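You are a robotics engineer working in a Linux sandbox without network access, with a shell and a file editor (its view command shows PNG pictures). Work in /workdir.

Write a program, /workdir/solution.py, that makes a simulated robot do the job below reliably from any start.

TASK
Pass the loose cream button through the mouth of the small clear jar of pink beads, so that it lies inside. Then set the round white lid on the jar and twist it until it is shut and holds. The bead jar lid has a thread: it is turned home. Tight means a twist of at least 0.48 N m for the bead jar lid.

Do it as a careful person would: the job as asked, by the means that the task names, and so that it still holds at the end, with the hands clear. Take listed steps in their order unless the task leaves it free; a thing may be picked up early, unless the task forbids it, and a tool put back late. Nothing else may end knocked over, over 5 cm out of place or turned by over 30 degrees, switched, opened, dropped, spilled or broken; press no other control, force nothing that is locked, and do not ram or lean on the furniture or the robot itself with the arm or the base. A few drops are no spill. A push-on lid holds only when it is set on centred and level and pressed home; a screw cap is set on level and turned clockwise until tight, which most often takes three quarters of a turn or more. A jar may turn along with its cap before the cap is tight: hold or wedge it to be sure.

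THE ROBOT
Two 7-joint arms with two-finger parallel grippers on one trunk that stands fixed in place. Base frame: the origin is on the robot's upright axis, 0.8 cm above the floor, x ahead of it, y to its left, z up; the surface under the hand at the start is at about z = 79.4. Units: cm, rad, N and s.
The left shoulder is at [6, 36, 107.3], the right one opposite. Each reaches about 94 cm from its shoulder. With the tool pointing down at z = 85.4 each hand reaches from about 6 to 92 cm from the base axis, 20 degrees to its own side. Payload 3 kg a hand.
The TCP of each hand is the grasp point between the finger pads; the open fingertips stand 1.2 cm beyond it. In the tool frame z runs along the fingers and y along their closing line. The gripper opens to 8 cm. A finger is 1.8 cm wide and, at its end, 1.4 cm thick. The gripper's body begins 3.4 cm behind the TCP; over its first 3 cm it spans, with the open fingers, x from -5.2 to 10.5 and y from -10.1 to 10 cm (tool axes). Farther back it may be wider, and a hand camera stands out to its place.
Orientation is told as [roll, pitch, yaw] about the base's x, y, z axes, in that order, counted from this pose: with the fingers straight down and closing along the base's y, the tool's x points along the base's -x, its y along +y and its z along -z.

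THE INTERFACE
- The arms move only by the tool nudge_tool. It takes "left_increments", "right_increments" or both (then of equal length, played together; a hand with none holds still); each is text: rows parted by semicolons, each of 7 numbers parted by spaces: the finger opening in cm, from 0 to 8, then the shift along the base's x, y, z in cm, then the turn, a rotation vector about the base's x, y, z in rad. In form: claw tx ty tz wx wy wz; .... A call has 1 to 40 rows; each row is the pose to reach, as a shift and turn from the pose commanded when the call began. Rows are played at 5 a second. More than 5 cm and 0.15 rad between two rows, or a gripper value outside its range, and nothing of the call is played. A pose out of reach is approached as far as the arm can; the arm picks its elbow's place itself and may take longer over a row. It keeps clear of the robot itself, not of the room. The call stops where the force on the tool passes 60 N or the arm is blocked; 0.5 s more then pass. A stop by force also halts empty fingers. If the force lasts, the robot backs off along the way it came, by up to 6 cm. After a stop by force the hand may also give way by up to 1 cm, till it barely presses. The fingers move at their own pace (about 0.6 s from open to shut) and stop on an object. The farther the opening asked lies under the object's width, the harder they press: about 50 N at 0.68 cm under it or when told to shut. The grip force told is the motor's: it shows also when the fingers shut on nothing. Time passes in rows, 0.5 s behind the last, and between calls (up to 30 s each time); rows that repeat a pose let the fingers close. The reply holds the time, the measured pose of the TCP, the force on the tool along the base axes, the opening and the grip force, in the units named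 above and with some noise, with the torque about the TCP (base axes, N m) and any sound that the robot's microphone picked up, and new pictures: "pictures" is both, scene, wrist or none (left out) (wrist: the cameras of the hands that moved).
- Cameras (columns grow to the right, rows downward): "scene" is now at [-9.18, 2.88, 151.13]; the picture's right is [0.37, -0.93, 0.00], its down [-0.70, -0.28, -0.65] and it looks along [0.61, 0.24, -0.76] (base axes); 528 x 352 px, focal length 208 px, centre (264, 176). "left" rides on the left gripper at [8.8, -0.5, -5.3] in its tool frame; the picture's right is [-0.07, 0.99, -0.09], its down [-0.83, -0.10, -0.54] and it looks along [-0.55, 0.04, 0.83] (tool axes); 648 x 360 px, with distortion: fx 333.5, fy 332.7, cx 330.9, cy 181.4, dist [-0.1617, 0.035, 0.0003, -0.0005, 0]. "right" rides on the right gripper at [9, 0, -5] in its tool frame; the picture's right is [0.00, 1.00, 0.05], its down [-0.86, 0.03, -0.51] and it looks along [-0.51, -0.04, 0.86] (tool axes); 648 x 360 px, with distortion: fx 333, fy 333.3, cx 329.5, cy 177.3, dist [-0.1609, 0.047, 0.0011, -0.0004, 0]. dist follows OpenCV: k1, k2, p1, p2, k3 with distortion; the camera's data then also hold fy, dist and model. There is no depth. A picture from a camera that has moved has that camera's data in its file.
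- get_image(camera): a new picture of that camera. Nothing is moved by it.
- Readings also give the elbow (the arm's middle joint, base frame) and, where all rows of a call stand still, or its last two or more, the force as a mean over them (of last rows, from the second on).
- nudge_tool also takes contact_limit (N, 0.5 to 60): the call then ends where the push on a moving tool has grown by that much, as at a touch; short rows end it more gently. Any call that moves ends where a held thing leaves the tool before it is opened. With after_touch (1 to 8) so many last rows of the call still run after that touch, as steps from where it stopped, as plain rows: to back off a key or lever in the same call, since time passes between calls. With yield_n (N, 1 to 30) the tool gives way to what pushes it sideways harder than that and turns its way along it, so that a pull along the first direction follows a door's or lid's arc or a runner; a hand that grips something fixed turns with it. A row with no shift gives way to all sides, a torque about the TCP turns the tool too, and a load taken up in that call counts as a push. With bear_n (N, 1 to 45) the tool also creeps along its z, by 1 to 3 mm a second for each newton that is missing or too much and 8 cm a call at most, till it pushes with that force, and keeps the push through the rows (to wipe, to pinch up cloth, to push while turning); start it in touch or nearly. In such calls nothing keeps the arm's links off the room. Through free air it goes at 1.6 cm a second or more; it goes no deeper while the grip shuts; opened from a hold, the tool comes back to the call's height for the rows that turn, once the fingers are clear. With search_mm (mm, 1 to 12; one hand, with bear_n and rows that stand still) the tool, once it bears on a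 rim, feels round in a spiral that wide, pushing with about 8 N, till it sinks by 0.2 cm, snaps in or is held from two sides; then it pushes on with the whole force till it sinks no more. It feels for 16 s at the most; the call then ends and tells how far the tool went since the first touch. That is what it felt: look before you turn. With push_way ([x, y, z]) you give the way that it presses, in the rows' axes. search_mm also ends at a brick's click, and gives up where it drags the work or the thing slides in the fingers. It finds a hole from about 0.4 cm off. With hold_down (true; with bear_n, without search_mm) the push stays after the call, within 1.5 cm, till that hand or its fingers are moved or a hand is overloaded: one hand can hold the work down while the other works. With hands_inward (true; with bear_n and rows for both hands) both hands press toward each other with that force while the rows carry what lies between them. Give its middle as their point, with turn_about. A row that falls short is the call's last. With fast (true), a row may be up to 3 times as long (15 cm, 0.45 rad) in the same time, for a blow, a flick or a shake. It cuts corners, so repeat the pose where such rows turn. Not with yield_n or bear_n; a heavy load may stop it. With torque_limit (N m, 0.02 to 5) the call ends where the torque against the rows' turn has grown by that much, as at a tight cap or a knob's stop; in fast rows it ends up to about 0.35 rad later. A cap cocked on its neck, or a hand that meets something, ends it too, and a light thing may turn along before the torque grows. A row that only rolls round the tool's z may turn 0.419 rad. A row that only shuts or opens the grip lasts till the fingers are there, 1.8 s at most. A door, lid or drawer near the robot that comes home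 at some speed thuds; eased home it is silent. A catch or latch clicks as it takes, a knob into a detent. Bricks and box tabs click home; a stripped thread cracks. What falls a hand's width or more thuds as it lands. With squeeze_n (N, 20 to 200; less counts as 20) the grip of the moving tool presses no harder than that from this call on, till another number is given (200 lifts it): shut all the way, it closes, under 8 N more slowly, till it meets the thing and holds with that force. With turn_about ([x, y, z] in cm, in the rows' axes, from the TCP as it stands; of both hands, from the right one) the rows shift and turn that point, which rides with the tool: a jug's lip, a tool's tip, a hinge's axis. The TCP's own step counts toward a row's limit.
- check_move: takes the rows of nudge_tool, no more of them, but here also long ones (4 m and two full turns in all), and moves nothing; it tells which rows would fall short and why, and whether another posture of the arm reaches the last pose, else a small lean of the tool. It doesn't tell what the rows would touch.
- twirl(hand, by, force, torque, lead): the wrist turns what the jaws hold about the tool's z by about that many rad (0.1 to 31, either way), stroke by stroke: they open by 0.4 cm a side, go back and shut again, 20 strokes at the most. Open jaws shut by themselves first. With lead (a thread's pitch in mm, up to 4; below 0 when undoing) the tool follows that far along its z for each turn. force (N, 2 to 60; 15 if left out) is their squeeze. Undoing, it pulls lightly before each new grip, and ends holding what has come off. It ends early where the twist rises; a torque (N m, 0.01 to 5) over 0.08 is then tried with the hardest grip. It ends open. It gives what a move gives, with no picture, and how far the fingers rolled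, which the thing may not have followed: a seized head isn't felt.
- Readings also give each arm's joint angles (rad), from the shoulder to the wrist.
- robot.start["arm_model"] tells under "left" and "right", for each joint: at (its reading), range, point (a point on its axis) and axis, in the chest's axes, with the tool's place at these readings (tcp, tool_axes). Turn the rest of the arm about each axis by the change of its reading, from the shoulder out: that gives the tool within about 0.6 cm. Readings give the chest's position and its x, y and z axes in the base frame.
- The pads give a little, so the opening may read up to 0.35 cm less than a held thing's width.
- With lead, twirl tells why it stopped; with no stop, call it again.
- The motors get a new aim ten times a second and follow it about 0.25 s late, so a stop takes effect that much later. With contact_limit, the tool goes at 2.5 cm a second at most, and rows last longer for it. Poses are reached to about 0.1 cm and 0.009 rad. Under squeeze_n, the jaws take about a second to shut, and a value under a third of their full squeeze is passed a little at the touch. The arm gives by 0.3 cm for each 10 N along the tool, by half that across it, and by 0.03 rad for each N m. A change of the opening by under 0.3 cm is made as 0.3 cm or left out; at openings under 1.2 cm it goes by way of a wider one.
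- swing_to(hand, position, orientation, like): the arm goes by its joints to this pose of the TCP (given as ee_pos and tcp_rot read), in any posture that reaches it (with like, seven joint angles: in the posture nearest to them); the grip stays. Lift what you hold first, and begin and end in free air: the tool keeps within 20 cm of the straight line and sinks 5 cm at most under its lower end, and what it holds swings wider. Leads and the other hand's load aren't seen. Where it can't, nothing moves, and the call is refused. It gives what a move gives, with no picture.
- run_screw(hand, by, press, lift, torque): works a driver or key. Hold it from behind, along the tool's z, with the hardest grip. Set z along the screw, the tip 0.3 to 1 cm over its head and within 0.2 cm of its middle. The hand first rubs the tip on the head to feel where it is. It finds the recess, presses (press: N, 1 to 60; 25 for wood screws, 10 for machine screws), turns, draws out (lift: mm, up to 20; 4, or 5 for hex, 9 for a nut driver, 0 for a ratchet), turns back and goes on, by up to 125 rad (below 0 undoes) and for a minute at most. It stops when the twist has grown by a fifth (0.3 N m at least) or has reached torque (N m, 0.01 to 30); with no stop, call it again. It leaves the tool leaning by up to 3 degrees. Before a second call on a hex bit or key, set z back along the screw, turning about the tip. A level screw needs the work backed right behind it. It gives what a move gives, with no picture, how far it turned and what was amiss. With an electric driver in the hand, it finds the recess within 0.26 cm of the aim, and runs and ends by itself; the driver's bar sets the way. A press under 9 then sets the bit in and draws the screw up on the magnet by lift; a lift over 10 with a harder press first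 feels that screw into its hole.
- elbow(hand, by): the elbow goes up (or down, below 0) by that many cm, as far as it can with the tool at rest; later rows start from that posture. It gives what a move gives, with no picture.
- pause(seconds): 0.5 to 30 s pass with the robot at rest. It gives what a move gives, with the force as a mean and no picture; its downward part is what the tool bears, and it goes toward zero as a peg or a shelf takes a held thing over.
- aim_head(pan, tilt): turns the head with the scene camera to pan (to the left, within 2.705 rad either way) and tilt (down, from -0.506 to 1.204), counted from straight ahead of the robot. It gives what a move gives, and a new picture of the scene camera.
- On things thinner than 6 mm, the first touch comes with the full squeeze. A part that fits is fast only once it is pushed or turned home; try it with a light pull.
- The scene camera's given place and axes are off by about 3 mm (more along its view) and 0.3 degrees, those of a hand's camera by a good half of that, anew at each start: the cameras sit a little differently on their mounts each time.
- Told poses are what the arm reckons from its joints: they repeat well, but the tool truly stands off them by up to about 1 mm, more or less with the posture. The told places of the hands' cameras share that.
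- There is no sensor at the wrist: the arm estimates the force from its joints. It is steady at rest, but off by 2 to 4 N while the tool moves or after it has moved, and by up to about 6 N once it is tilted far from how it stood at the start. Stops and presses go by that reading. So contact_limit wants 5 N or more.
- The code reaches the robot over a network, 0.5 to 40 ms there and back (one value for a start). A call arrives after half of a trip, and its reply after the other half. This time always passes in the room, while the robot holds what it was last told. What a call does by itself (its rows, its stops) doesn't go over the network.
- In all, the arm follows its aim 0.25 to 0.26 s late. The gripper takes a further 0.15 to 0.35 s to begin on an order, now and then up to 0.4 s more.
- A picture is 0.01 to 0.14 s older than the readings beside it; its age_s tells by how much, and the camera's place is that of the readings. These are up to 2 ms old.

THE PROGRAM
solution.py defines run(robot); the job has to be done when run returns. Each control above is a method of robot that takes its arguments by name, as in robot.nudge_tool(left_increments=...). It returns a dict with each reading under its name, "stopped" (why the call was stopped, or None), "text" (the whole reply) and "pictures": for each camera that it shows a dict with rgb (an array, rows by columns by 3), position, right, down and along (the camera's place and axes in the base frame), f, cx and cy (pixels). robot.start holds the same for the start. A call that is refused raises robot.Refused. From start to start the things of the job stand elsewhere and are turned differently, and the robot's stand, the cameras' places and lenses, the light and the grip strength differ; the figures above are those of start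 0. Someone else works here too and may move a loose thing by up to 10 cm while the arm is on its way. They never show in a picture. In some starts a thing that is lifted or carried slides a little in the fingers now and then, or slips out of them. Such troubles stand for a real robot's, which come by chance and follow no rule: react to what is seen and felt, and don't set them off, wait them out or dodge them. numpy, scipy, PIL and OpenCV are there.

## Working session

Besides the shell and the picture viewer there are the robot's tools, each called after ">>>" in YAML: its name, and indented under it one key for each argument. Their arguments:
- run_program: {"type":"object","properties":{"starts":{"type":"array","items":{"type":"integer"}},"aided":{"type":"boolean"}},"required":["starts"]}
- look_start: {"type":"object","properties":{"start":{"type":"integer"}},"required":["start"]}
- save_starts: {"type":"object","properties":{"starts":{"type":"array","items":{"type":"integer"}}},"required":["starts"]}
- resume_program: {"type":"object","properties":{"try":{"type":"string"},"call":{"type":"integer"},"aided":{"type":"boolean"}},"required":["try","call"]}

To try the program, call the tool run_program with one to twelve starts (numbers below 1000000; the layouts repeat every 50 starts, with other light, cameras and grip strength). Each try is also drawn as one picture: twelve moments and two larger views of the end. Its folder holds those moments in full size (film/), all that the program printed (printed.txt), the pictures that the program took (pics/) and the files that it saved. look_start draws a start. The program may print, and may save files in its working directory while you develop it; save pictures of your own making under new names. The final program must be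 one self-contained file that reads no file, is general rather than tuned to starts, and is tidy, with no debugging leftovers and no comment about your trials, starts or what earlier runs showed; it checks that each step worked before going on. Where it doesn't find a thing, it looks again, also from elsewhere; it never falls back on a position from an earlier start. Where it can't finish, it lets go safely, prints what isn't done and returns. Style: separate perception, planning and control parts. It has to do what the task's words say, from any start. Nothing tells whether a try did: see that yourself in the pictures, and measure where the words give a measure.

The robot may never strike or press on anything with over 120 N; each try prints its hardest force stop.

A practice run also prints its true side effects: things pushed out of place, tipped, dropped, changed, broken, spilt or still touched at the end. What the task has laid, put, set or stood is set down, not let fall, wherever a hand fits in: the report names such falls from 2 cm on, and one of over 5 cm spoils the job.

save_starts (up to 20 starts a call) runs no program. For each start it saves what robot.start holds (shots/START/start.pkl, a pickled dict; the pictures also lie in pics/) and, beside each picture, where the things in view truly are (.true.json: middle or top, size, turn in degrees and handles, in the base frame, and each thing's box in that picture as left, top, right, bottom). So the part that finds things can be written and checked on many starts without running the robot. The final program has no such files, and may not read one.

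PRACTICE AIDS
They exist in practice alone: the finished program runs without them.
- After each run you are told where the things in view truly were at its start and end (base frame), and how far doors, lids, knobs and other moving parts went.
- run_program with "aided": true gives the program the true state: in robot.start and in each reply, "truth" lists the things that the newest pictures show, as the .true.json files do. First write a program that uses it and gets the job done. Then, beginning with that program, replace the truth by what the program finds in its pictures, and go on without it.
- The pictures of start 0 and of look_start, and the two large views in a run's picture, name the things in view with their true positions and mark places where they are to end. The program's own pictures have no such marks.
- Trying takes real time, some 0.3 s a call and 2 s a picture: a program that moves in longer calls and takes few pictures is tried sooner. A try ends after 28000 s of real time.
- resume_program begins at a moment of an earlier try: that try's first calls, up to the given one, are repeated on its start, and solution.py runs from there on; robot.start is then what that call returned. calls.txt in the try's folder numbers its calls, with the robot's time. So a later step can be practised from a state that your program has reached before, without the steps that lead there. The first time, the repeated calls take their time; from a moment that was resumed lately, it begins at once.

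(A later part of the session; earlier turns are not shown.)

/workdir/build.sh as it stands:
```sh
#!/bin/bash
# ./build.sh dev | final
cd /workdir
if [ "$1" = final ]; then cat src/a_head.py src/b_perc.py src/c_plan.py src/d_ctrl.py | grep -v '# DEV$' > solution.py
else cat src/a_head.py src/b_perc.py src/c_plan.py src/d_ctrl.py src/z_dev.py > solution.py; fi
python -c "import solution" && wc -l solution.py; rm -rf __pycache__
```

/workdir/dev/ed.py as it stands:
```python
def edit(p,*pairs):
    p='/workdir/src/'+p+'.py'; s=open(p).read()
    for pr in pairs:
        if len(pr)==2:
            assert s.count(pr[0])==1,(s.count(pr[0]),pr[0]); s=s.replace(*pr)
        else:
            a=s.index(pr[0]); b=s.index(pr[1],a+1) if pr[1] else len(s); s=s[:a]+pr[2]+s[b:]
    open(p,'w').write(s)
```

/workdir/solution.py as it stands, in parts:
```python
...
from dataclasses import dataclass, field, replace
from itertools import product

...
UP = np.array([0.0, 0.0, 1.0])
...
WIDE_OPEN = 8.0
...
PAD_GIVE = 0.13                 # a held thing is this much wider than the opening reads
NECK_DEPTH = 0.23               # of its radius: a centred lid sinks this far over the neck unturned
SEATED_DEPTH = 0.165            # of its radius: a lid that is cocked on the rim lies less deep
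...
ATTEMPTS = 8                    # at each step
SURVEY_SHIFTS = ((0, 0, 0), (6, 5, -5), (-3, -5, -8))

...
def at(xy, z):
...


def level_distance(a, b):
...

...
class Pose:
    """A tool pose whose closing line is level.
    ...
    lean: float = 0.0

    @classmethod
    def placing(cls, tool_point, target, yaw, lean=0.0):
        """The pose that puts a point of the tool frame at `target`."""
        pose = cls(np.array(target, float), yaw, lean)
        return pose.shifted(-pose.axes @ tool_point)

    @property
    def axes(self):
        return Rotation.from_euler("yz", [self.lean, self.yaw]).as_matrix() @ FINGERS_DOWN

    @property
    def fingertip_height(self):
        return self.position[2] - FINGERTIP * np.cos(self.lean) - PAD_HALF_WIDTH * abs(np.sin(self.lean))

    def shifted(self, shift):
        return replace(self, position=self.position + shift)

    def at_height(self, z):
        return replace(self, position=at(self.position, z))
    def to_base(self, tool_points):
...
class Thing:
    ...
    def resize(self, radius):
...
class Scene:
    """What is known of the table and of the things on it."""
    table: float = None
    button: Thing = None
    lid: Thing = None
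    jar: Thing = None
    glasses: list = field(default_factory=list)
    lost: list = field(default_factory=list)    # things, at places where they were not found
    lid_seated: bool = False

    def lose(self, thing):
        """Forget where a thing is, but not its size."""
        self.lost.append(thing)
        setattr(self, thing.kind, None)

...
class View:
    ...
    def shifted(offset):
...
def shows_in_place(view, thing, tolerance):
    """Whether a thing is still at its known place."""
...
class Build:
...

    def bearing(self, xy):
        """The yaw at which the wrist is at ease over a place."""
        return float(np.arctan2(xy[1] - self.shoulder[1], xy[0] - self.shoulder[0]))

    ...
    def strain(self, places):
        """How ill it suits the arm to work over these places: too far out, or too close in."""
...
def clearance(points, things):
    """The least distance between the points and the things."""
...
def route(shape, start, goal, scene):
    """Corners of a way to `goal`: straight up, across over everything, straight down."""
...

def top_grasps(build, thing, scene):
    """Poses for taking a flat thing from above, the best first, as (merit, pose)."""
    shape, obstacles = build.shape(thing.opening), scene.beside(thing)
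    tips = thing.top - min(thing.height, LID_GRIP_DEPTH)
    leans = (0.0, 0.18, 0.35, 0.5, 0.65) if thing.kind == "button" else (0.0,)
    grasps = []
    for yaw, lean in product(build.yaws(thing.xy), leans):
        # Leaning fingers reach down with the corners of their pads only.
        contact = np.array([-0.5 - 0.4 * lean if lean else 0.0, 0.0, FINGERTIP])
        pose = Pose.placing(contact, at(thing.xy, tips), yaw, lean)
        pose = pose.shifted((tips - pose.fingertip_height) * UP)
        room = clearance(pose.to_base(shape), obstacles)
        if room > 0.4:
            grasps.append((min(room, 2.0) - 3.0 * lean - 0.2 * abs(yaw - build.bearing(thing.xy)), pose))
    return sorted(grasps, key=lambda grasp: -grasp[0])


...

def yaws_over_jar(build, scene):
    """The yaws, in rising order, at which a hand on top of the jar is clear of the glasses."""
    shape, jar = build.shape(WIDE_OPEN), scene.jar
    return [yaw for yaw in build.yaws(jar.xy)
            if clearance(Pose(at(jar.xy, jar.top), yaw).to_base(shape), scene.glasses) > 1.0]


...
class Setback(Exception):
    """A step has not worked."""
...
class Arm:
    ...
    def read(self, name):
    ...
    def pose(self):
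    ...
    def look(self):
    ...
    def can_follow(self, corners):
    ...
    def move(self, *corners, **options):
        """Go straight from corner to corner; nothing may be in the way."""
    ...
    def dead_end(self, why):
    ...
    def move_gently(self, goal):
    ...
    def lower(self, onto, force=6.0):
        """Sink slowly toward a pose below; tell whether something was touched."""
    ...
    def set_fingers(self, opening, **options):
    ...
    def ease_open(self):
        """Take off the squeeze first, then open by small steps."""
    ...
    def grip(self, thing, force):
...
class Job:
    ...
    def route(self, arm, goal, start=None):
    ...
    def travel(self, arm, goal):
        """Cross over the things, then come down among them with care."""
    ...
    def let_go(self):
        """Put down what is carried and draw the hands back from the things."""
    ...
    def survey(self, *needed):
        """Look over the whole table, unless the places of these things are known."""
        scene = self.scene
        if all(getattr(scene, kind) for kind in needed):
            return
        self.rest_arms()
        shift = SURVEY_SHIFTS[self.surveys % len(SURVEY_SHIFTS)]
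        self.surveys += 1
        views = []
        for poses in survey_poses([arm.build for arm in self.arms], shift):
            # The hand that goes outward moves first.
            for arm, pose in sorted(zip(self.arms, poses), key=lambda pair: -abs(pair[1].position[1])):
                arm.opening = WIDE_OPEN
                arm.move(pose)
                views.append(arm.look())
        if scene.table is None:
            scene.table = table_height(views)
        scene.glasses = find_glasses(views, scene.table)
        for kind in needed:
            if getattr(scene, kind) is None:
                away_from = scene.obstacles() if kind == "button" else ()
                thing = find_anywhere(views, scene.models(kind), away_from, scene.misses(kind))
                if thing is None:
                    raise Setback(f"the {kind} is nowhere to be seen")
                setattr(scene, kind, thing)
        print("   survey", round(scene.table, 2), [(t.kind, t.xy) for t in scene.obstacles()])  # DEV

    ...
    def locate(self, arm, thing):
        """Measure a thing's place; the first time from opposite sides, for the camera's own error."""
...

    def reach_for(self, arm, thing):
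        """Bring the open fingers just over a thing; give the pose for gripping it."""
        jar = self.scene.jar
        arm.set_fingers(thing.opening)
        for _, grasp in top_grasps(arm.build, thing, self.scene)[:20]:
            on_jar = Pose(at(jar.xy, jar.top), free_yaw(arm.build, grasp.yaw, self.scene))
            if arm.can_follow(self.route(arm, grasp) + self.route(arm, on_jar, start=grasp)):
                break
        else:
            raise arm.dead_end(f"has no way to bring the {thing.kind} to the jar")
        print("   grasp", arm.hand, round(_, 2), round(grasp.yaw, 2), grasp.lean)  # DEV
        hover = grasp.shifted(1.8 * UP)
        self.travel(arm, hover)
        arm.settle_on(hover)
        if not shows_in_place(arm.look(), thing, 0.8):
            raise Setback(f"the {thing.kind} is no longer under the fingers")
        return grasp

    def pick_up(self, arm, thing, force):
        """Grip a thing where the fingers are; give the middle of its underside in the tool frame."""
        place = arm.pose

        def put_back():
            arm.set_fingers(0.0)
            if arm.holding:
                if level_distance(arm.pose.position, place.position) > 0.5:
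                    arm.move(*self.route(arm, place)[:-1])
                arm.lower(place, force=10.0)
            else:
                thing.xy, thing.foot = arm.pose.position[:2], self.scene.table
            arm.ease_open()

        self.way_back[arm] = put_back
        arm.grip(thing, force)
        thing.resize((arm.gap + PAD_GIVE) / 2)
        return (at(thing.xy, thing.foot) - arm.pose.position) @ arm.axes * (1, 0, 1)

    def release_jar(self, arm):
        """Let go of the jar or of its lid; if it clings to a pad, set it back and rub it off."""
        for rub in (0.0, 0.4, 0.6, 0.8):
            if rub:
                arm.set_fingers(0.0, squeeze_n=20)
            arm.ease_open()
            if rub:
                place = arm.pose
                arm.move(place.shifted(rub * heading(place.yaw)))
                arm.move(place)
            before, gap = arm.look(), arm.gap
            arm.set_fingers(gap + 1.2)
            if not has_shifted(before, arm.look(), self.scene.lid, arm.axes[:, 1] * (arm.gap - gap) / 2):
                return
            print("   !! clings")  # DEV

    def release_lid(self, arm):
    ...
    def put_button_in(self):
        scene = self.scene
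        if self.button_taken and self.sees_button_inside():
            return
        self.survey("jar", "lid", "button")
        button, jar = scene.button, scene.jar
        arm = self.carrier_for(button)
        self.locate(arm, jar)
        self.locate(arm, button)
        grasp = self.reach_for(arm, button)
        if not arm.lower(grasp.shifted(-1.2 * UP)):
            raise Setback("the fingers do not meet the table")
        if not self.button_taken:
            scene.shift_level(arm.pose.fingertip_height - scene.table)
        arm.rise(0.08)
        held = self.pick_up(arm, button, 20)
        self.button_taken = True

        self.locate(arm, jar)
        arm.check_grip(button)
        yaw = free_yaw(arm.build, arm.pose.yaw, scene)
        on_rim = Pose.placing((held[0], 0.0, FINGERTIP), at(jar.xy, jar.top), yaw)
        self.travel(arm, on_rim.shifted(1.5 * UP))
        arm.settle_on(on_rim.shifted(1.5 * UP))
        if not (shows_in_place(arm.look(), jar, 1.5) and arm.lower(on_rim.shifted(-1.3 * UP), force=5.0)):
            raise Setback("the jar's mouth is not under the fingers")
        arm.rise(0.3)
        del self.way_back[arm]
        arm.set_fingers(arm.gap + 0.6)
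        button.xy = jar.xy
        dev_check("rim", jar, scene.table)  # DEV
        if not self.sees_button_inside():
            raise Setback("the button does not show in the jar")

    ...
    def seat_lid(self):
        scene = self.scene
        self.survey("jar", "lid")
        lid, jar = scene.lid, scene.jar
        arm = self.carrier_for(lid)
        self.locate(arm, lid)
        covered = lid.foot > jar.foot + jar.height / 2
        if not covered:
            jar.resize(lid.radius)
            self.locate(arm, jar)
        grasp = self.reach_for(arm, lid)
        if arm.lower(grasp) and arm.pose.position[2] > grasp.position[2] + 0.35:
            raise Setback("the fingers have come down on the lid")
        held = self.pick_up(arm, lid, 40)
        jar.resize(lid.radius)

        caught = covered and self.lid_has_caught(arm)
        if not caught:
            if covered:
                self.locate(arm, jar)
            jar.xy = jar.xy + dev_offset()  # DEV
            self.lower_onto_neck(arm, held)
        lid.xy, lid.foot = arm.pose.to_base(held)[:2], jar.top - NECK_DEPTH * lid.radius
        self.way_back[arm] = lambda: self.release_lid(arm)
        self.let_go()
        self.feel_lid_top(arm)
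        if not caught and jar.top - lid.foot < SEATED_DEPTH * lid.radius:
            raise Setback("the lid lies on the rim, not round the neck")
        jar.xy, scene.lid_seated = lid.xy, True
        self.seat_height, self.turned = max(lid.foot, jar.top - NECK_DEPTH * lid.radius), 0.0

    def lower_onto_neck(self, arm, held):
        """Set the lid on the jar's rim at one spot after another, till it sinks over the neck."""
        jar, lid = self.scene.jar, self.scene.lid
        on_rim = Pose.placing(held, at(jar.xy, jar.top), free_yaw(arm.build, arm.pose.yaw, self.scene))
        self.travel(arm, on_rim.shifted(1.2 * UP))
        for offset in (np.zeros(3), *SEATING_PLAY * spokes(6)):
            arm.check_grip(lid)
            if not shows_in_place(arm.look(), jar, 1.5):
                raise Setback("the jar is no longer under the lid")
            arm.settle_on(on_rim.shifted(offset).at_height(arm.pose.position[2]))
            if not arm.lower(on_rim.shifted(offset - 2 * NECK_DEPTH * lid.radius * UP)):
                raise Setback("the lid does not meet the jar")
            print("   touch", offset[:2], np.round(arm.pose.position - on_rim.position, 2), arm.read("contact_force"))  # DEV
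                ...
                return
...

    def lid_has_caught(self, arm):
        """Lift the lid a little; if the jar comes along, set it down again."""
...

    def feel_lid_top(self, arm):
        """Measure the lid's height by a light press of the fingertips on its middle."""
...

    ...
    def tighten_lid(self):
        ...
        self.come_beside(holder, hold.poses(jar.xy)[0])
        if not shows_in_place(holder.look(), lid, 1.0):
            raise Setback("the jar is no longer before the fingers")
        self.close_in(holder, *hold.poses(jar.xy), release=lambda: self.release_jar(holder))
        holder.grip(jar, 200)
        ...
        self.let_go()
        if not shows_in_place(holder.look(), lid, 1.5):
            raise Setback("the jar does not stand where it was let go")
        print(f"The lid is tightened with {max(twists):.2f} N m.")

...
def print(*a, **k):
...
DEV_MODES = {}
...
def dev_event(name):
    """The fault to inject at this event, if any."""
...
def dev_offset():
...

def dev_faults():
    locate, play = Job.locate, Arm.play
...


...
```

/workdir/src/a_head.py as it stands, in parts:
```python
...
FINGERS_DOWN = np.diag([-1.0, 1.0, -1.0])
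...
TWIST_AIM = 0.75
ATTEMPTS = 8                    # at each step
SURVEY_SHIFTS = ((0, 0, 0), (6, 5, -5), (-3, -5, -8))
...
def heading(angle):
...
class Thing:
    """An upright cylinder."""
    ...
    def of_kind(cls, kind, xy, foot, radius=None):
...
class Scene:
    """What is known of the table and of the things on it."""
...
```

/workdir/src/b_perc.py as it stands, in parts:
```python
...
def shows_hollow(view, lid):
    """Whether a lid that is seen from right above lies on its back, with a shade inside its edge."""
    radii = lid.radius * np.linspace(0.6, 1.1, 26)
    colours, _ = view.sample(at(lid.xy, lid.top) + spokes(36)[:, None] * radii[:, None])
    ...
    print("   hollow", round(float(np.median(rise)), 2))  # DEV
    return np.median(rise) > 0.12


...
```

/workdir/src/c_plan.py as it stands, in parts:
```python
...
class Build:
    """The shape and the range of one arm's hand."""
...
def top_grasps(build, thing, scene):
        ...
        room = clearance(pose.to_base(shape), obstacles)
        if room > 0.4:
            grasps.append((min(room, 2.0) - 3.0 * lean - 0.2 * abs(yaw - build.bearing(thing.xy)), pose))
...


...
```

```bash
cd /workdir && python - <<'E'
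exec(open('/workdir/dev/ed.py').read())
edit('b_perc',('np.linspace(0.6, 1.1, 26)','np.linspace(0.6, 1.06, 24)'),('np.median(rise) > 0.12','np.median(rise) > 0.25'))
edit('a_head',
('''    glasses: list = field''','''    middle: np.ndarray = None                   # of the bare part of the table
    glasses: list = field'''),
('''    def lose(self, thing):''','''    @property
    def jar_is_covered(self):
        return self.lid.foot > self.table + self.jar.height / 2

    def lose(self, thing):'''),
('''SURVEY_SHIFTS''','''GRASP_LEANS = (0.0, 0.18, 0.35, 0.5, 0.65)
SURVEY_SHIFTS'''))
edit('c_plan',
('''    def bearing(self, xy):''','''    def lean_range(self, height):
        """The least and the greatest lean at which the hand clears a table so far below its TCP."""
        leans = [lean for lean in np.arange(-0.9, 1.3, 0.01)
                 if Pose(height * UP, 0.0, lean).to_base(self.body)[:, 2].min() > 0.25]
        return leans[0], leans[-1]

    def bearing(self, xy):'''),
('def top_grasps(build, thing, scene):','def top_grasps(build, thing, scene, leans=GRASP_LEANS):'),
('''    leans = (0.0, 0.18, 0.35, 0.5, 0.65) if thing.kind == "button" else (0.0,)
''',''),
('''def yaws_over_jar(''','''def turnover_strokes(build, lid):
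    """Two quarter turns that stand a lid on its edge and lay it down on its other face.

    Each is a list of poses from the grip to the release, for a lid at the origin and a yaw of 0.
    """
    offset = 1.0    # from the lid's middle to the TCP, along the lid's axis
    flat, on_edge, aloft = lid.height / 2 + offset, lid.radius, lid.radius + 1.5
    (flat_least, flat_most), (edge_least, edge_most) = build.lean_range(flat), build.lean_range(on_edge)
    ends = [(Pose(flat * UP, 0.0, flat_least),
             Pose(at((offset, 0.0), on_edge), 0.0, min(flat_least + np.pi / 2, edge_most))),
            (Pose(at((-offset, 0.0), on_edge), 0.0, edge_least),
             Pose(flat * UP, 0.0, min(edge_least + np.pi / 2, flat_most)))]
    return [[first, first.at_height(aloft), last.at_height(aloft), last] for first, last in ends]


def transposed(poses, origin, yaw):
    """Poses that are laid out for the origin and a yaw of 0, brought to another place and yaw."""
    turn = Rotation.from_euler("z", yaw)
    return [Pose(origin + turn.apply(pose.position), yaw, pose.lean) for pose in poses]


def turnover_spots(build, scene):
    """Places on the table with room for turning the lid over, the best first, as (spot, yaw, poses)."""
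    shape, poses = build.shape(WIDE_OPEN), sum(turnover_strokes(build, scene.lid), [])
    options = []
    for aside, swing in product(np.arange(-28.0, 29.0, 4.0), np.arange(-0.6, 0.61, 0.3)):
        spot, yaw = at(scene.middle + (0.0, aside), scene.table), build.side * (np.pi / 2 + swing)
        way = transposed(poses, spot, yaw)
        room = clearance(np.vstack([pose.to_base(shape) for pose in way]), [scene.jar, *scene.glasses])
        if room > 1.0:
            options.append((min(room, 4.0) / 2 - abs(swing) - 0.02 * abs(aside) - build.strain(spot[:2]),
                            spot, yaw, way))
    return [option[1:] for option in sorted(options, key=lambda option: -option[0])]


def yaws_over_jar('''))
edit('d_ctrl',
('''        print("   survey"''','''        if scene.middle is None:
            scene.middle = np.mean([getattr(scene, kind).xy for kind in needed], 0)
        print("   survey"'''),
('def reach_for(self, arm, thing):','def reach_for(self, arm, thing, leans=GRASP_LEANS):'),
('top_grasps(arm.build, thing, self.scene)[:20]','top_grasps(arm.build, thing, self.scene, leans)[:20]'),
('''        if not shows_in_place(arm.look(), thing, 0.8):''','''    def release_jar(''','''        return grasp

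    @staticmethod
    def check_in_place(arm, thing, tolerance):
        if not shows_in_place(arm.look(), thing, tolerance):
            raise Setback(f"the {thing.kind} does not show where the hand expects it")

    def pick_up(self, arm, thing, force):
        """Grip a thing where the fingers are; give the middle of its underside in the tool frame."""
        self.way_back[arm] = partial(self.set_down, arm, thing, arm.pose)
        arm.grip(thing, force)
        thing.resize((arm.gap + PAD_GIVE) / 2)
        return (at(thing.xy, thing.foot) - arm.pose.position) @ arm.axes * (1, 0, 1)

    def set_down(self, arm, thing, place):
        """Bring the hand to `place` and let go of the thing there, unless it has slipped out."""
        arm.set_fingers(0.0)
        if arm.holding:
            if level_distance(arm.pose.position, place.position) > 0.5:
                arm.move(*self.route(arm, place)[:-1])
            arm.lower(place.shifted(-0.6 * UP), force=8.0)
        thing.xy, thing.foot = arm.pose.position[:2], self.scene.table
        arm.ease_open()

'''),
('''        grasp = self.reach_for(arm, button)
''','''        grasp = self.reach_for(arm, button)
        self.check_in_place(arm, button, 0.8)
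'''),
('''        if not (shows_in_place(arm.look(), jar, 1.5) and arm.lower(on_rim.shifted(-1.3 * UP), force=5.0)):
            raise Setback("the jar's mouth is not under the fingers")
''','''        self.check_in_place(arm, jar, 1.5)
        if not arm.lower(on_rim.shifted(-1.3 * UP), force=5.0):
            raise Setback("the fingers do not meet the jar's rim")
'''),
('''        self.locate(arm, lid)
        covered =''','''    def lower_onto_neck(''','''        if not self.lid_lies_ready(arm):
            held = self.take_lid(arm, self.reach_for(arm, lid))
            if scene.jar_is_covered and self.lid_has_caught(arm):
                self.leave_lid_on_jar(arm, held, least_depth=0.0)
                return
            self.right_lid(arm, held)
        dev_flip(self, arm)  # DEV
        jar.resize(lid.radius)
        self.locate(arm, jar)
        grasp = self.reach_for(arm, lid, leans=[0.0])
        self.check_in_place(arm, lid, 0.8)
        held = self.take_lid(arm, grasp)
        jar.xy = jar.xy + dev_offset()  # DEV
        self.lower_onto_neck(arm, held)
        self.leave_lid_on_jar(arm, held, least_depth=SEATED_DEPTH)

    def lid_lies_ready(self, arm):
        """Measure the lid's place; tell whether it lies on the table, top up, with room for the hand."""
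        scene = self.scene
        self.locate(arm, scene.lid)
        return (not scene.jar_is_covered and not shows_hollow(arm.look(), scene.lid)
                and bool(top_grasps(arm.build, scene.lid, scene, leans=[0.0])))

    def take_lid(self, arm, grasp):
        if arm.lower(grasp) and arm.pose.position[2] > grasp.position[2] + 0.35:
            raise Setback("the fingers have come down on the lid")
        held = self.pick_up(arm, self.scene.lid, 40)
        self.scene.jar.resize(self.scene.lid.radius)
        return held

    def right_lid(self, arm, held):
        """Take a fallen lid to a free spot, and turn it over there if it lies on its back."""
        lid = self.scene.lid
        for spot, yaw, way in turnover_spots(arm.build, self.scene)[:25]:
            if arm.can_follow(self.route(arm, way[0]) + way[1:]):
                break
        else:
            raise arm.dead_end("finds no free spot for the lid")
        print("   !! spot", spot, round(yaw, 2), [round(pose.lean, 2) for pose in way[::2]])  # DEV
        self.way_back[arm] = partial(self.set_down, arm, lid, Pose.placing(held, spot, yaw, arm.pose.lean))
        self.let_go()
        if self.lid_lies_ready(arm):
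            return
        for approach, stroke in zip((partial(self.travel, arm), arm.move_gently), turnover_strokes(arm.build, lid)):
            grasp, *aloft, release = transposed(stroke, at(lid.xy, lid.foot) if False else origin, yaw)
        if not self.lid_lies_ready(arm):
            raise Setback("the lid still lies on its back")

'''),
('''        for approach, stroke in zip(''','''        if not self.lid_lies_ready(arm):
            raise''','''        strokes = [transposed(stroke, at(lid.xy, lid.foot), yaw) for stroke in turnover_strokes(arm.build, lid)]
        self.travel(arm, strokes[0][1])
        for grasp, *aloft, release in strokes:
            arm.set_fingers(lid.opening)
            arm.move_gently(grasp)
            self.way_back[arm] = partial(self.set_down, arm, lid, release)
            arm.grip(lid, 40)
            arm.move(*aloft)
            self.let_go()
'''),
('''            if not shows_in_place(arm.look(), jar, 1.5):
                raise Setback("the jar is no longer under the lid")
''','''            self.check_in_place(arm, jar, 1.5)
'''),
('''    def feel_lid_top(''','''    def leave_lid_on_jar(self, arm, held, least_depth):
        """Let go of the lid, and feel whether it lies round the neck."""
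        scene, jar, lid = self.scene, self.scene.jar, self.scene.lid
        lid.xy, lid.foot = arm.pose.to_base(held)[:2], jar.top - NECK_DEPTH * lid.radius
        self.seat_height, self.turned = lid.foot, 0.0
        self.way_back[arm] = partial(self.release_lid, arm)
        self.let_go()
        self.feel_lid_top(arm)
        if jar.top - lid.foot < least_depth * lid.radius:
            raise Setback("the lid lies on the rim, not round the neck")
        jar.xy, scene.lid_seated = lid.xy, True
        self.seat_height = max(self.seat_height, lid.foot)

    def feel_lid_top('''),
('self.way_back[arm] = lambda: self.release_lid(arm)','self.way_back[arm] = partial(self.release_lid, arm)'),
('''        if not shows_in_place(holder.look(), lid, 1.0):
            raise Setback("the jar is no longer before the fingers")
''','''        self.check_in_place(holder, lid, 1.0)
'''),
('''        if not shows_in_place(holder.look(), lid, 1.5):
            raise Setback("the jar does not stand where it was let go")
''','''        self.check_in_place(holder, lid, 1.5)
'''),
('release=lambda: self.release_jar(holder)','release=partial(self.release_jar, holder)'))
edit('a_head',('from itertools','from functools import partial\nfrom itertools'))
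edit('z_dev',('def dev_faults():','''def dev_flip(job, arm):
    """Turn the lid on its back, to try the recovery."""
    if dev_event('flip'):
        ready = job.lid_lies_ready
        job.lid_lies_ready = lambda arm: ready(arm) and False
        try:
            job.right_lid(arm, job.take_lid(arm, job.reach_for(arm, job.scene.lid)))
        finally:
            del job.lid_lies_ready


def dev_faults():'''))
E
./build.sh dev && cat >> solution.py <<'E'
DEV_MODES.update({(46.7,-10.3):{('flip',1):1}, (53.9,1.4):{('offset',1):(0.3,0.1),('carry lid',3):1}})
E
```

```text
1559 solution.py
```

>>> run_program:
  starts: [55,59]
  aided: true

```text
start 55: the program ran to its end; ended at 586 s after 401 calls; force stops 0; side effects: none; picture: runs/030_start55/film.png
truly, at the start (base frame, cm): button middle [54.4, -5.5, 81.5], turned -23.0 degrees; bead jar top [46.7, -10.3, 81.8], turned -97.0 degrees; bead jar middle [46.7, -10.3, 84.8], turned -97.0 degrees; tumbler middle [57.0, 14.0, 86.1], turned 17.0 degrees; bead jar lid middle [50.2, -23.5, 82.0], turned -52.0 degrees
truly, at the end (base frame, cm): button middle [46.8, -9.9, 84.7], turned -84.0 degrees; bead jar top [47.1, -9.8, 81.8], turned -103.0 degrees; bead jar middle [47.1, -9.8, 84.8], turned -103.0 degrees; red ink pad lid middle [56.4, -65.7, 82.9], turned to -0.0 degrees (shut 0.0, open 118.0)
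truly, parts that move: red ink pad lid turns from 0 (shut) to 118 (open) degrees: -0 at the start, -0 to -0 on the way, -0 at the end; stamp positioner lid turns from 0 (shut) to 174 (open) degrees: -0 at the start, -0 to -0 on the way, -0 at the end; blue ink pad lid turns from 0 (shut) to 118 (open) degrees: -0 at the start, -0 to -0 on the way, -0 at the end; garden stamp case spine turns from 0 (shut) to 90 (open) degrees: 90 at the start, 90 to 90 on the way, 90 at the end; month stamp case spine turns from 0 (shut) to 90 (open) degrees: -0 at the start, -0 to -0 on the way, -0 at the end; tea stamp case lid turns from 0 (shut) to 90 (open) degrees: -0 at the start, -0 to -0 on the way, -0 at the end; tea stamp case sleeve turns from 0 (shut) to 5 (open) degrees: -0 at the start, -0 to -0 on the way, -0 at the end; month stamp case sleeve turns from 0 (shut) to 5 (open) degrees: 0 at the start, 0 to 0 on the way, 0 at the end
   !! inject flip 1
   !! spot [ 50.15 -32.84  81.35] -1.57 [-0.49, 1.08, -0.6, 0.91]
Setback in setting the lid on the jar: the lid still lies on its back
   !! spot [ 50.15 -32.84  81.35] -1.57 [-0.49, 1.08, -0.6, 0.91]
Setback in setting the lid on the jar: the lid is not between the fingers (they are 0.00 cm apart)
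   !! spot [ 50.15 -32.84  81.35] -1.57 [-0.49, 1.08, -0.6, 0.91]
   !! clings
The lid is tightened with 0.94 N m.
The job is done.

start 59: the program ran to its end; ended at 597 s after 467 calls; force stops 0; side effects: none; picture: runs/030_start59/film.png
truly, at the start (base frame, cm): button middle [59.7, 35.4, 70.0], turned -92.0 degrees; bead jar top [53.9, 1.4, 70.3], turned -145.0 degrees; bead jar middle [53.9, 1.4, 72.9], turned -145.0 degrees; tumbler middle [49.0, 53.0, 74.5], turned -179.0 degrees; garden stamp case middle [72.1, 41.6, 70.4], turned -83.0 degrees; garden stamp case spine middle [71.2, 48.7, 70.2], turned to 90.0 degrees (shut 0.0, open 90.0); bead jar lid middle [53.4, -11.4, 70.4], turned -86.0 degrees; garden stamp case sleeve middle [70.4, 55.6, 70.1], turned to -0.0 degrees (shut 0.0, open 5.0); garden stamp case lid middle [70.3, 56.1, 70.3], turned to 90.0 degrees (shut 0.0, open 90.0); desk mat middle [82.3, 49.8, 70.0], turned -84.0 degrees; tea stamp case spine middle [85.1, 25.8, 71.1], turned to -0.0 degrees (shut 0.0, open 90.0); round greeting stamp middle [78.0, -34.6, 70.6], turned 96.0 degrees; moth stamp middle [87.8, 44.4, 70.2], turned -86.0 degrees; stamp positioner lid middle [77.8, -36.1, 70.9], turned to -0.0 degrees (shut 0.0, open 174.0); tea stamp case sleeve middle [85.7, 19.6, 71.8], turned to -0.0 degrees (shut 0.0, open 5.0); grid paper pad middle [79.8, 5.6, 70.3], turned -84.0 degrees
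truly, at the end (base frame, cm): button middle [54.2, 1.7, 72.8], turned -33.0 degrees; bead jar top [54.1, 1.2, 70.3], turned -145.0 degrees; bead jar middle [54.1, 1.2, 72.9], turned -145.0 degrees
truly, parts that move: garden stamp case spine turns from 0 (shut) to 90 (open) degrees: 90 at the start, 90 to 90 on the way, 90 at the end; garden stamp case sleeve turns from 0 (shut) to 5 (open) degrees: -0 at the start, -0 to -0 on the way, -0 at the end; garden stamp case lid turns from 0 (shut) to 90 (open) degrees: 90 at the start, 90 to 90 on the way, 90 at the end; tea stamp case spine turns from 0 (shut) to 90 (open) degrees: -0 at the start, -0 to -0 on the way, -0 at the end; stamp positioner lid turns from 0 (shut) to 174 (open) degrees: -0 at the start, -0 to -0 on the way, -0 at the end; tea stamp case sleeve turns from 0 (shut) to 5 (open) degrees: -0 at the start, -0 to -0 on the way, -0 at the end; month stamp case spine turns from 0 (shut) to 90 (open) degrees: -0 at the start, -0 to -0 on the way, -0 at the end; tea stamp case lid turns from 0 (shut) to 90 (open) degrees: -0 at the start, -0 to -0 on the way, -0 at the end
Setback in putting the button into the jar: the button does not show where the hand expects it
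   !! inject offset 1
   !! inject carry lid 3
Setback in setting the lid on the jar: injected: the held thing left the tool
Setback in setting the lid on the jar: the lid is no longer where it was
   !! spot [55.5  20.53 69.92] 0.97 [-0.49, 1.03, -0.57, 0.9]
   !! 262.4 ['stopped in row 17 (left hand): the held thing left the tool; the commanded pose is now the measured one']
Setback in setting the lid on the jar: stopped in row 17 (left hand): the held thing left the tool; the commanded pose is now the measured one
Setback in setting the lid on the jar: the lid does not go over the jar's neck
The lid is tightened with 0.90 N m.
The job is done.
```

```bash
cd /workdir; cp -r src src_bak_030; python - <<'E'
import re,numpy as np
np.set_printoptions(precision=2,suppress=True,linewidth=200)
for l in open('runs/030_start55/log.txt'):
    p=l.split(None,5)
    if p[2]!='nudge': continue
    ar=re.findall(r'\[([-\d\. e+]*)\]',l)
    row=np.array(ar[0].split(),float); pos=np.array(ar[1].split(),float); rot=np.array(ar[2].split(),float)
    gap=float(re.search(r'\] ([\d\.]+) \[',l).group(1))
    if pos[1]<-29 and pos[2]<87 and abs(rot[1])>.3:
        T=eval(re.search(r'\[\[.*?\]\]',l).group(0))
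        print(p[0],row[0].round(1),pos,rot[1],'F',ar[3],gap,'lid',T[0], 'T' if 'as much' in l else '')
E
```

```text
114 6.2 [ 49.95 -32.87  85.64] -0.49 F -0.5 -1.2  1.7 6.14 lid [50.0, -32.9, 82.0] 
115 7.3 [ 49.97 -32.88  85.57] -0.49 F -0.9 -0.7  1.3 7.34 lid [50.0, -32.9, 82.0] 
116 7.3 [ 50.   -32.95  82.95] -0.49 F -0.4  0.5  0.6 7.34 lid [50.0, -32.9, 82.0] 
117 0.0 [ 49.99 -32.94  82.97] -0.49 F  0.4 -0.4  2.3 5.41 lid [50.0, -32.9, 82.0] 
118 0.0 [ 49.99 -33.85  85.68] 1.08 F  0.2 -0.6  1.9 5.41 lid [50.0, -32.9, 85.7] 
119 0.0 [ 49.99 -33.83  85.65] 1.08 F  1.2 -0.7  1.6 5.41 lid [50.0, -32.9, 85.6] 
120 0.0 [ 49.95 -33.9   84.11] 1.08 F -0.1  0.6  3.2 5.41 lid [49.9, -32.9, 84.1] T
121 5.5 [ 49.98 -33.85  84.08] 1.08 F 0.2 0.9 3.9 5.71 lid [49.9, -32.9, 84.1] 
122 5.8 [ 49.97 -33.85  84.09] 1.08 F -0.2  1.   4.4 5.86 lid [49.8, -32.9, 84.1] 
123 6.2 [ 49.97 -33.85  84.09] 1.08 F 0.  1.1 4.  6.16 lid [50.3, -32.9, 84.1] 
124 7.3 [ 49.97 -33.85  84.09] 1.08 F 0.2 1.  4.  7.36 lid [50.3, -32.9, 84.1] 
125 7.3 [ 50.   -31.94  84.15] -0.6 F 0.9 0.2 0.4 7.36 lid [50.3, -32.9, 84.1] 
126 0.0 [ 49.99 -31.94  84.15] -0.6 F 0.5 0.2 0.5 5.34 lid [50.0, -33.0, 84.1] 
127 0.0 [ 49.97 -32.84  85.58] 0.91 F -0.2  0.8  2.3 5.34 lid [50.0, -32.9, 84.5] 
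128 0.0 [ 49.96 -32.84  85.59] 0.91 F -0.4  0.9  2.7 5.34 lid [50.0, -32.9, 84.5] 
129 0.0 [ 49.97 -32.83  83.2 ] 0.92 F 1.4 1.  0.8 5.34 lid [50.0, -32.9, 82.1] T
130 5.4 [ 49.97 -32.83  83.2 ] 0.91 F 0.7 1.  0.6 5.65 lid [50.0, -32.9, 82.0] 
131 5.7 [ 49.97 -32.83  83.21] 0.91 F 0.7 1.1 0.4 5.7 lid [50.0, -32.9, 82.0] 
132 6.1 [ 49.97 -32.83  83.21] 0.91 F 0.5 1.  0.5 6.1 lid [50.0, -32.9, 82.0] 
169 6.2 [ 50.17 -32.78  85.64] -0.48 F -0.1 -1.1  1.4 6.21 lid [50.2, -32.9, 82.0] 
170 7.4 [ 50.17 -32.78  85.63] -0.48 F -0.4 -0.5  1.2 7.41 lid [50.2, -32.9, 82.0] 
171 7.4 [ 50.14 -32.81  83.  ] -0.49 F -0.4 -0.1  1.3 7.41 lid [50.2, -32.9, 82.0] 
172 0.0 [ 50.14 -32.82  83.  ] -0.49 F  0.  -1.3  1.1 5.46 lid [50.2, -32.9, 82.0] 
173 0.0 [ 50.2  -33.8   85.66] 1.08 F -0.2  0.8  2.  5.46 lid [50.2, -32.8, 85.6] 
174 0.0 [ 50.2  -33.83  85.62] 1.08 F 0.7 1.4 2.2 5.46 lid [50.2, -32.8, 85.6] 
175 0.0 [ 50.22 -33.81  84.18] 1.08 F 0.2 1.2 2.8 5.46 lid [50.2, -32.8, 84.1] T
176 5.5 [ 50.21 -33.8   84.18] 1.08 F 0.4 1.4 2.3 5.54 lid [49.9, -29.6, 82.0] 
177 5.9 [ 50.21 -33.8   84.18] 1.08 F 0.5 1.4 2.2 5.84 lid [49.9, -29.6, 82.0] 
178 6.3 [ 50.21 -33.8   84.18] 1.08 F 0.4 1.3 2.3 6.24 lid [49.9, -29.6, 82.0] 
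179 7.4 [ 50.21 -33.8   84.18] 1.08 F 0.7 1.5 2.3 7.34 lid [49.9, -29.6, 82.0] 
180 7.4 [ 50.14 -31.81  84.18] -0.6 F  0.4 -1.1  1.  7.34 lid [49.9, -29.6, 82.0] 
181 0.0 [ 50.15 -31.83  84.14] -0.6 F  0.7 -0.3  0.5 0.0 lid [49.9, -29.6, 82.0] 
182 0.0 [ 50.15 -31.83  84.14] -0.6 F  0.6 -0.3  0.8 0.0 lid [49.9, -29.6, 82.0] 
183 0.0 [ 50.15 -31.83  84.15] -0.6 F  0.5 -0.3  0.9 0.0 lid [49.9, -29.6, 82.0] 
184 0.4 [ 50.15 -31.83  84.14] -0.6 F  0.7 -0.2  0.7 0.4 lid [49.9, -29.6, 82.0] 
185 0.8 [ 50.15 -31.83  84.15] -0.6 F  0.6 -0.3  0.5 0.8 lid [49.9, -29.6, 82.0] 
223 6.1 [ 50.13 -32.7   85.58] -0.48 F  1.4 -1.   1.6 6.18 lid [50.1, -32.8, 82.0] 
224 7.4 [ 50.13 -32.71  85.59] -0.48 F  1.5 -1.   1.8 7.38 lid [50.1, -32.8, 82.0] 
225 7.4 [ 50.11 -32.61  83.02] -0.49 F  0.4 -1.8  1.1 7.38 lid [50.1, -32.8, 82.0] 
226 0.0 [ 50.11 -32.62  83.01] -0.49 F  0.5 -2.   1.  5.38 lid [50.1, -32.8, 82.0] 
227 0.0 [ 50.21 -33.74  85.64] 1.09 F  2.4 -0.8  0.2 5.34 lid [50.2, -32.6, 85.5] 
228 0.0 [ 50.19 -33.72  85.63] 1.09 F  1.9 -0.7  0.6 5.34 lid [50.2, -32.6, 85.5] 
229 0.0 [ 50.06 -33.72  84.27] 1.08 F 0.2 0.4 3.2 5.34 lid [50.1, -32.6, 84.2] T
230 5.4 [ 50.1  -33.73  84.28] 1.07 F 0.9 0.5 1.3 5.49 lid [50.1, -32.8, 84.1] 
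231 5.7 [ 50.1  -33.73  84.28] 1.07 F 1.2 0.3 1.4 5.79 lid [50.2, -32.8, 84.1] 
232 6.1 [ 50.09 -33.73  84.28] 1.07 F 1.1 0.3 1.4 6.1 lid [50.4, -32.7, 84.1] 
233 7.4 [ 50.09 -33.73  84.28] 1.07 F 0.9 0.2 1.3 7.39 lid [50.5, -32.7, 84.1] 
234 7.4 [ 50.19 -31.71  84.21] -0.6 F -0.7 -1.1  0.7 7.39 lid [50.5, -32.7, 84.1] 
235 0.0 [ 50.2  -31.7   84.22] -0.6 F -0.7 -1.1  0.3 5.42 lid [50.2, -32.7, 84.1] 
236 0.0 [ 50.09 -32.75  85.57] 0.91 F 0.4 1.1 0.8 5.42 lid [50.1, -32.7, 84.5] 
237 0.0 [ 50.1  -32.75  85.57] 0.91 F 1.  1.3 1.4 5.42 lid [50.1, -32.7, 84.5] 
238 0.0 [ 50.13 -32.78  83.2 ] 0.92 F 2.3 0.8 2.7 5.42 lid [50.1, -32.7, 82.1] T
239 5.5 [ 50.16 -32.68  83.19] 0.92 F 2.1 0.7 2.9 5.5 lid [50.2, -32.7, 82.0] 
240 5.8 [ 50.16 -32.69  83.19] 0.92 F 1.9 0.6 3.  5.79 lid [50.2, -32.7, 82.0] 
241 6.2 [ 50.1  -32.67  83.15] 0.92 F 2.3 0.9 1.7 6.21 lid [50.2, -32.7, 82.0] 
```

```bash
cd /workdir && python - <<'E'
exec(open('/workdir/dev/ed.py').read())
edit('d_ctrl',('''            arm.grip(lid, 40)
            arm.move(*aloft)''','''            arm.grip(lid, 25)
            arm.move(*aloft)'''),('arm.lower(place.shifted(-0.6 * UP), force=8.0)','arm.lower(place.shifted(-0.6 * UP), force=7.0)'))
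edit('a_head',('ATTEMPTS = 8 ','ATTEMPTS = 10'))
import glob,json,numpy as np
seen={}
for d in glob.glob('shots/*'):
    try: n=int(d.split('/')[1])
    except: continue
    T={}
    for f in glob.glob(d+'/**/*.true.json',recursive=True):
        t=json.load(open(f)); t=t if isinstance(t,list) else t['things']
        for x in t:
            if 'centre' in x: T[x['name']]=np.array(x['centre'])
    seen[n%50]=T
def sd(p,a,b):
    t=np.clip((p-a)@(b-a)/((b-a)@(b-a)),0,1); return np.linalg.norm(a+t*(b-a)-p)
for n in sorted(seen):
    T=seen[n]
    if not all(k in T for k in('bead jar','button','bead jar lid')): print(n,'missing'); continue
    j,b,l=(T[k][:2] for k in('bead jar','button','bead jar lid'))
    g=T.get('tumbler')
    print(n,'jar',j,'btn',b,'lid',l,'' if g is None else 'glass: jar %.0f btnpath %.0f lidpath %.0f'%(np.linalg.norm(g[:2]-j),sd(g[:2],b,j),sd(g[:2],l,j)),'| b-j %.0f l-j %.0f b-l %.0f'%(np.linalg.norm(b-j),np.linalg.norm(l-j),np.linalg.norm(b-l)))
E
ls runs | sed 's/.*_start//' | awk '{print $1%50}' | sort -n | uniq | tr '\n' ' '
```

```text
0 jar [59.5 -2.3] btn [60.6 32. ] lid [ 62.2 -15.8] glass: jar 53 btnpath 23 lidpath 53 | b-j 34 l-j 14 b-l 48
1 jar [62.2 -8.4] btn [62.2 -3.3] lid [ 58.7 -20.1]  | b-j 5 l-j 12 b-l 17
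2 jar [66.7  5.7] btn [65.8 27.2] lid [ 59.8 -15.4] glass: jar 21 btnpath 12 lidpath 21 | b-j 22 l-j 22 b-l 43
3 jar [27.2 -2.5] btn [27.7 22. ] lid [ 39.6 -27.5]  | b-j 25 l-j 28 b-l 51
4 jar [ 42.4 -18.5] btn [ 48.4 -22.2] lid [ 35.  -52.6] glass: jar 21 btnpath 15 lidpath 21 | b-j 7 l-j 35 b-l 33
5 jar [ 46.7 -10.3] btn [54.4 -5.5] lid [ 50.2 -23.5] glass: jar 26 btnpath 20 lidpath 26 | b-j 9 l-j 14 b-l 18
6 jar [51.5 -0.1] btn [50.6 -6. ] lid [ 53.6 -15.9] glass: jar 27 btnpath 22 lidpath 13 | b-j 6 l-j 16 b-l 10
7 jar [60.9 15.3] btn [43.7 17.3] lid [ 59.  -19.4] glass: jar 21 btnpath 16 lidpath 21 | b-j 17 l-j 35 b-l 40
8 jar [42.3 -5.1] btn [61.4  1.5] lid [ 58.9 -13.1] glass: jar 28 btnpath 19 lidpath 28 | b-j 20 l-j 18 b-l 15
9 jar [53.9  1.4] btn [59.7 35.4] lid [ 53.4 -11.4] glass: jar 52 btnpath 21 lidpath 52 | b-j 34 l-j 13 b-l 47
10 jar [38.4 -4. ] btn [43.4 27.4] lid [ 57.1 -15.1] glass: jar 44 btnpath 15 lidpath 44 | b-j 32 l-j 22 b-l 45
11 jar [52.9  6.4] btn [64.2 22.8] lid [ 65.7 -11.8] glass: jar 34 btnpath 18 lidpath 34 | b-j 20 l-j 22 b-l 35
12 jar [49.1 11.3] btn [54.1 29.2] lid [ 56.2 -14. ]  | b-j 19 l-j 26 b-l 43
13 jar [62.3  0.2] btn [46.1 -7.2] lid [ 52.3 -16.4] glass: jar 29 btnpath 22 lidpath 12 | b-j 18 l-j 19 b-l 11
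14 jar [60.9 17.9] btn [ 56.6 -11.1] lid [ 61.8 -20.1]  | b-j 29 l-j 38 b-l 10
15 jar [46.6 -6.7] btn [60.5 26.9] lid [ 52.5 -13.4] glass: jar 48 btnpath 17 lidpath 48 | b-j 36 l-j 9 b-l 41
16 jar [57.7 -0.7] btn [54.3 24.3] lid [ 61.5 -18.8]  | b-j 25 l-j 18 b-l 44
17 jar [ 44.2 -16.5] btn [39.3 17.8] lid [50.5 -9. ] glass: jar 49 btnpath 20 lidpath 41 | b-j 35 l-j 10 b-l 29
18 jar [48.5 16.5] btn [54.5 32.2] lid [ 58.3 -14.7] glass: jar 31 btnpath 15 lidpath 31 | b-j 17 l-j 33 b-l 47
19 jar [ 49.2 -15.5] btn [56.1 20.5] lid [ 61.1 -13.2] glass: jar 54 btnpath 17 lidpath 50 | b-j 37 l-j 12 b-l 34
20 jar [60.3 15.6] btn [67.8  9.9] lid [ 65.2 -10.7]  | b-j 9 l-j 27 b-l 21
21 jar [50.6 -1.3] btn [45.7 31.3] lid [58.5 -5.1] glass: jar 45 btnpath 16 lidpath 45 | b-j 33 l-j 9 b-l 39
22 jar [54.  16.4] btn [54.5  5. ] lid [ 47.8 -16.3] glass: jar 23 btnpath 23 lidpath 23 | b-j 11 l-j 33 b-l 22
23 jar [58.2 -1.3] btn [64.6 12.4] lid [ 60.3 -15. ]  | b-j 15 l-j 14 b-l 28
24 jar [ 51.5 -11. ] btn [59.9 16.1] lid [ 66.4 -10.3]  | b-j 28 l-j 15 b-l 27
25 missing
26 jar [52.2 14.1] btn [59.3 21.9] lid [ 61.4 -10.5]  | b-j 11 l-j 26 b-l 32
27 jar [53.5 -5.6] btn [ 60.7 -18.9] lid [ 57.8 -29.2] glass: jar 20 btnpath 20 lidpath 20 | b-j 15 l-j 24 b-l 11
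28 jar [41.4 20.3] btn [36.2  9.8] lid [ 55.9 -18. ]  | b-j 12 l-j 41 b-l 34
29 jar [52.6 11.8] btn [63.9 13.1] lid [ 62.3 -29.6] glass: jar 17 btnpath 15 lidpath 17 | b-j 11 l-j 43 b-l 43
30 jar [64.6 26.5] btn [56.9 16.9] lid [ 55.8 -10.7] glass: jar 16 btnpath 16 lidpath 16 | b-j 12 l-j 38 b-l 28
31 jar [48.9 12.8] btn [51.7 26.4] lid [ 53.5 -20.1]  | b-j 14 l-j 33 b-l 47
32 jar [53.4  6.2] btn [59.9 25.3] lid [53.1 -8.4]  | b-j 20 l-j 15 b-l 34
33 missing
34 jar [ 43.7 -11.4] btn [52.6 12.5] lid [ 56.2 -22.6] glass: jar 44 btnpath 19 lidpath 44 | b-j 26 l-j 17 b-l 35
35 jar [48.9  8.4] btn [62.4 28.1] lid [63.2 -4.9] glass: jar 37 btnpath 18 lidpath 37 | b-j 24 l-j 20 b-l 33
0 1 2 3 4 5 6 7 8 9 11 12 13 14 17 18 19 20 25 27 30 33 
```

```bash
cd /workdir; ./build.sh dev && python - <<'E'
import pickle,glob
exec(open('src/a_head.py').read()); exec(open('src/c_plan.py').read())
s=pickle.load(open('shots/1/start.pkl','rb'))
for h in ('left','right'):
    ax=Rotation.from_euler('xyz',s[h+'_tcp_rot']).as_matrix()@FINGERS_DOWN
    b=Build(h,s,np.array(s[h+'_ee_pos']),ax)
    for kind,ds in (('button',(3.9,4.3,5)),('lid',(5.6,6.2,7,8))):
        for d in ds:
            o=[]
            for a in np.arange(0,6.2,np.pi/4):
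                sc=Scene(80.0); sc.jar=Thing.of_kind('jar',(50.,0.),80.,2.8)
                t=Thing.of_kind(kind,sc.jar.xy+d*heading(a)[:2],80.,2.8 if kind=='lid' else 1.1); setattr(sc,kind,t)
                g=top_grasps(b,t,sc); o.append('%d/%.2f'%(len(g),g[0][1].lean) if g else '-')
            print(h,kind,d,*o)
E
```

```text
1559 solution.py
left button 3.9 - - - - 1/0.65 - - -
left button 4.3 6/0.35 6/0.35 - 3/0.35 5/0.35 6/0.35 6/0.35 6/0.35
left button 5 17/0.35 13/0.35 - 7/0.35 16/0.35 17/0.35 18/0.35 17/0.35
left lid 5.6 31/0.35 20/0.35 - 15/0.35 33/0.35 30/0.35 30/0.35 30/0.35
left lid 6.2 38/0.35 24/0.35 3/0.35 19/0.35 38/0.35 38/0.35 38/0.35 38/0.35
left lid 7 44/0.35 28/0.35 8/0.00 22/0.35 44/0.35 47/0.35 47/0.35 48/0.35
left lid 8 59/0.35 39/0.00 21/0.00 34/0.00 59/0.00 58/0.00 58/0.18 61/0.00
right button 3.9 - 1/0.65 1/0.65 - - - - 1/0.65
right button 4.3 6/0.35 5/0.35 5/0.35 5/0.35 6/0.35 - - 5/0.35
right button 5 17/0.35 17/0.35 16/0.35 17/0.35 18/0.35 6/0.35 - 14/0.35
right lid 5.6 30/0.35 31/0.35 33/0.35 34/0.35 30/0.35 12/0.35 3/0.35 23/0.35
right lid 6.2 38/0.35 38/0.35 38/0.35 37/0.35 38/0.35 16/0.35 5/0.18 27/0.35
right lid 7 48/0.35 45/0.35 44/0.35 44/0.35 45/0.35 20/0.35 8/0.35 31/0.35
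right lid 8 61/0.00 57/0.35 58/0.00 60/0.00 55/0.00 30/0.00 22/0.00 42/0.35
```

```bash
cd /workdir && sed -i 's/if room > 0.4:/if room > 0.15:/' src/c_plan.py && ./build.sh dev
```

```text
1559 solution.py
```

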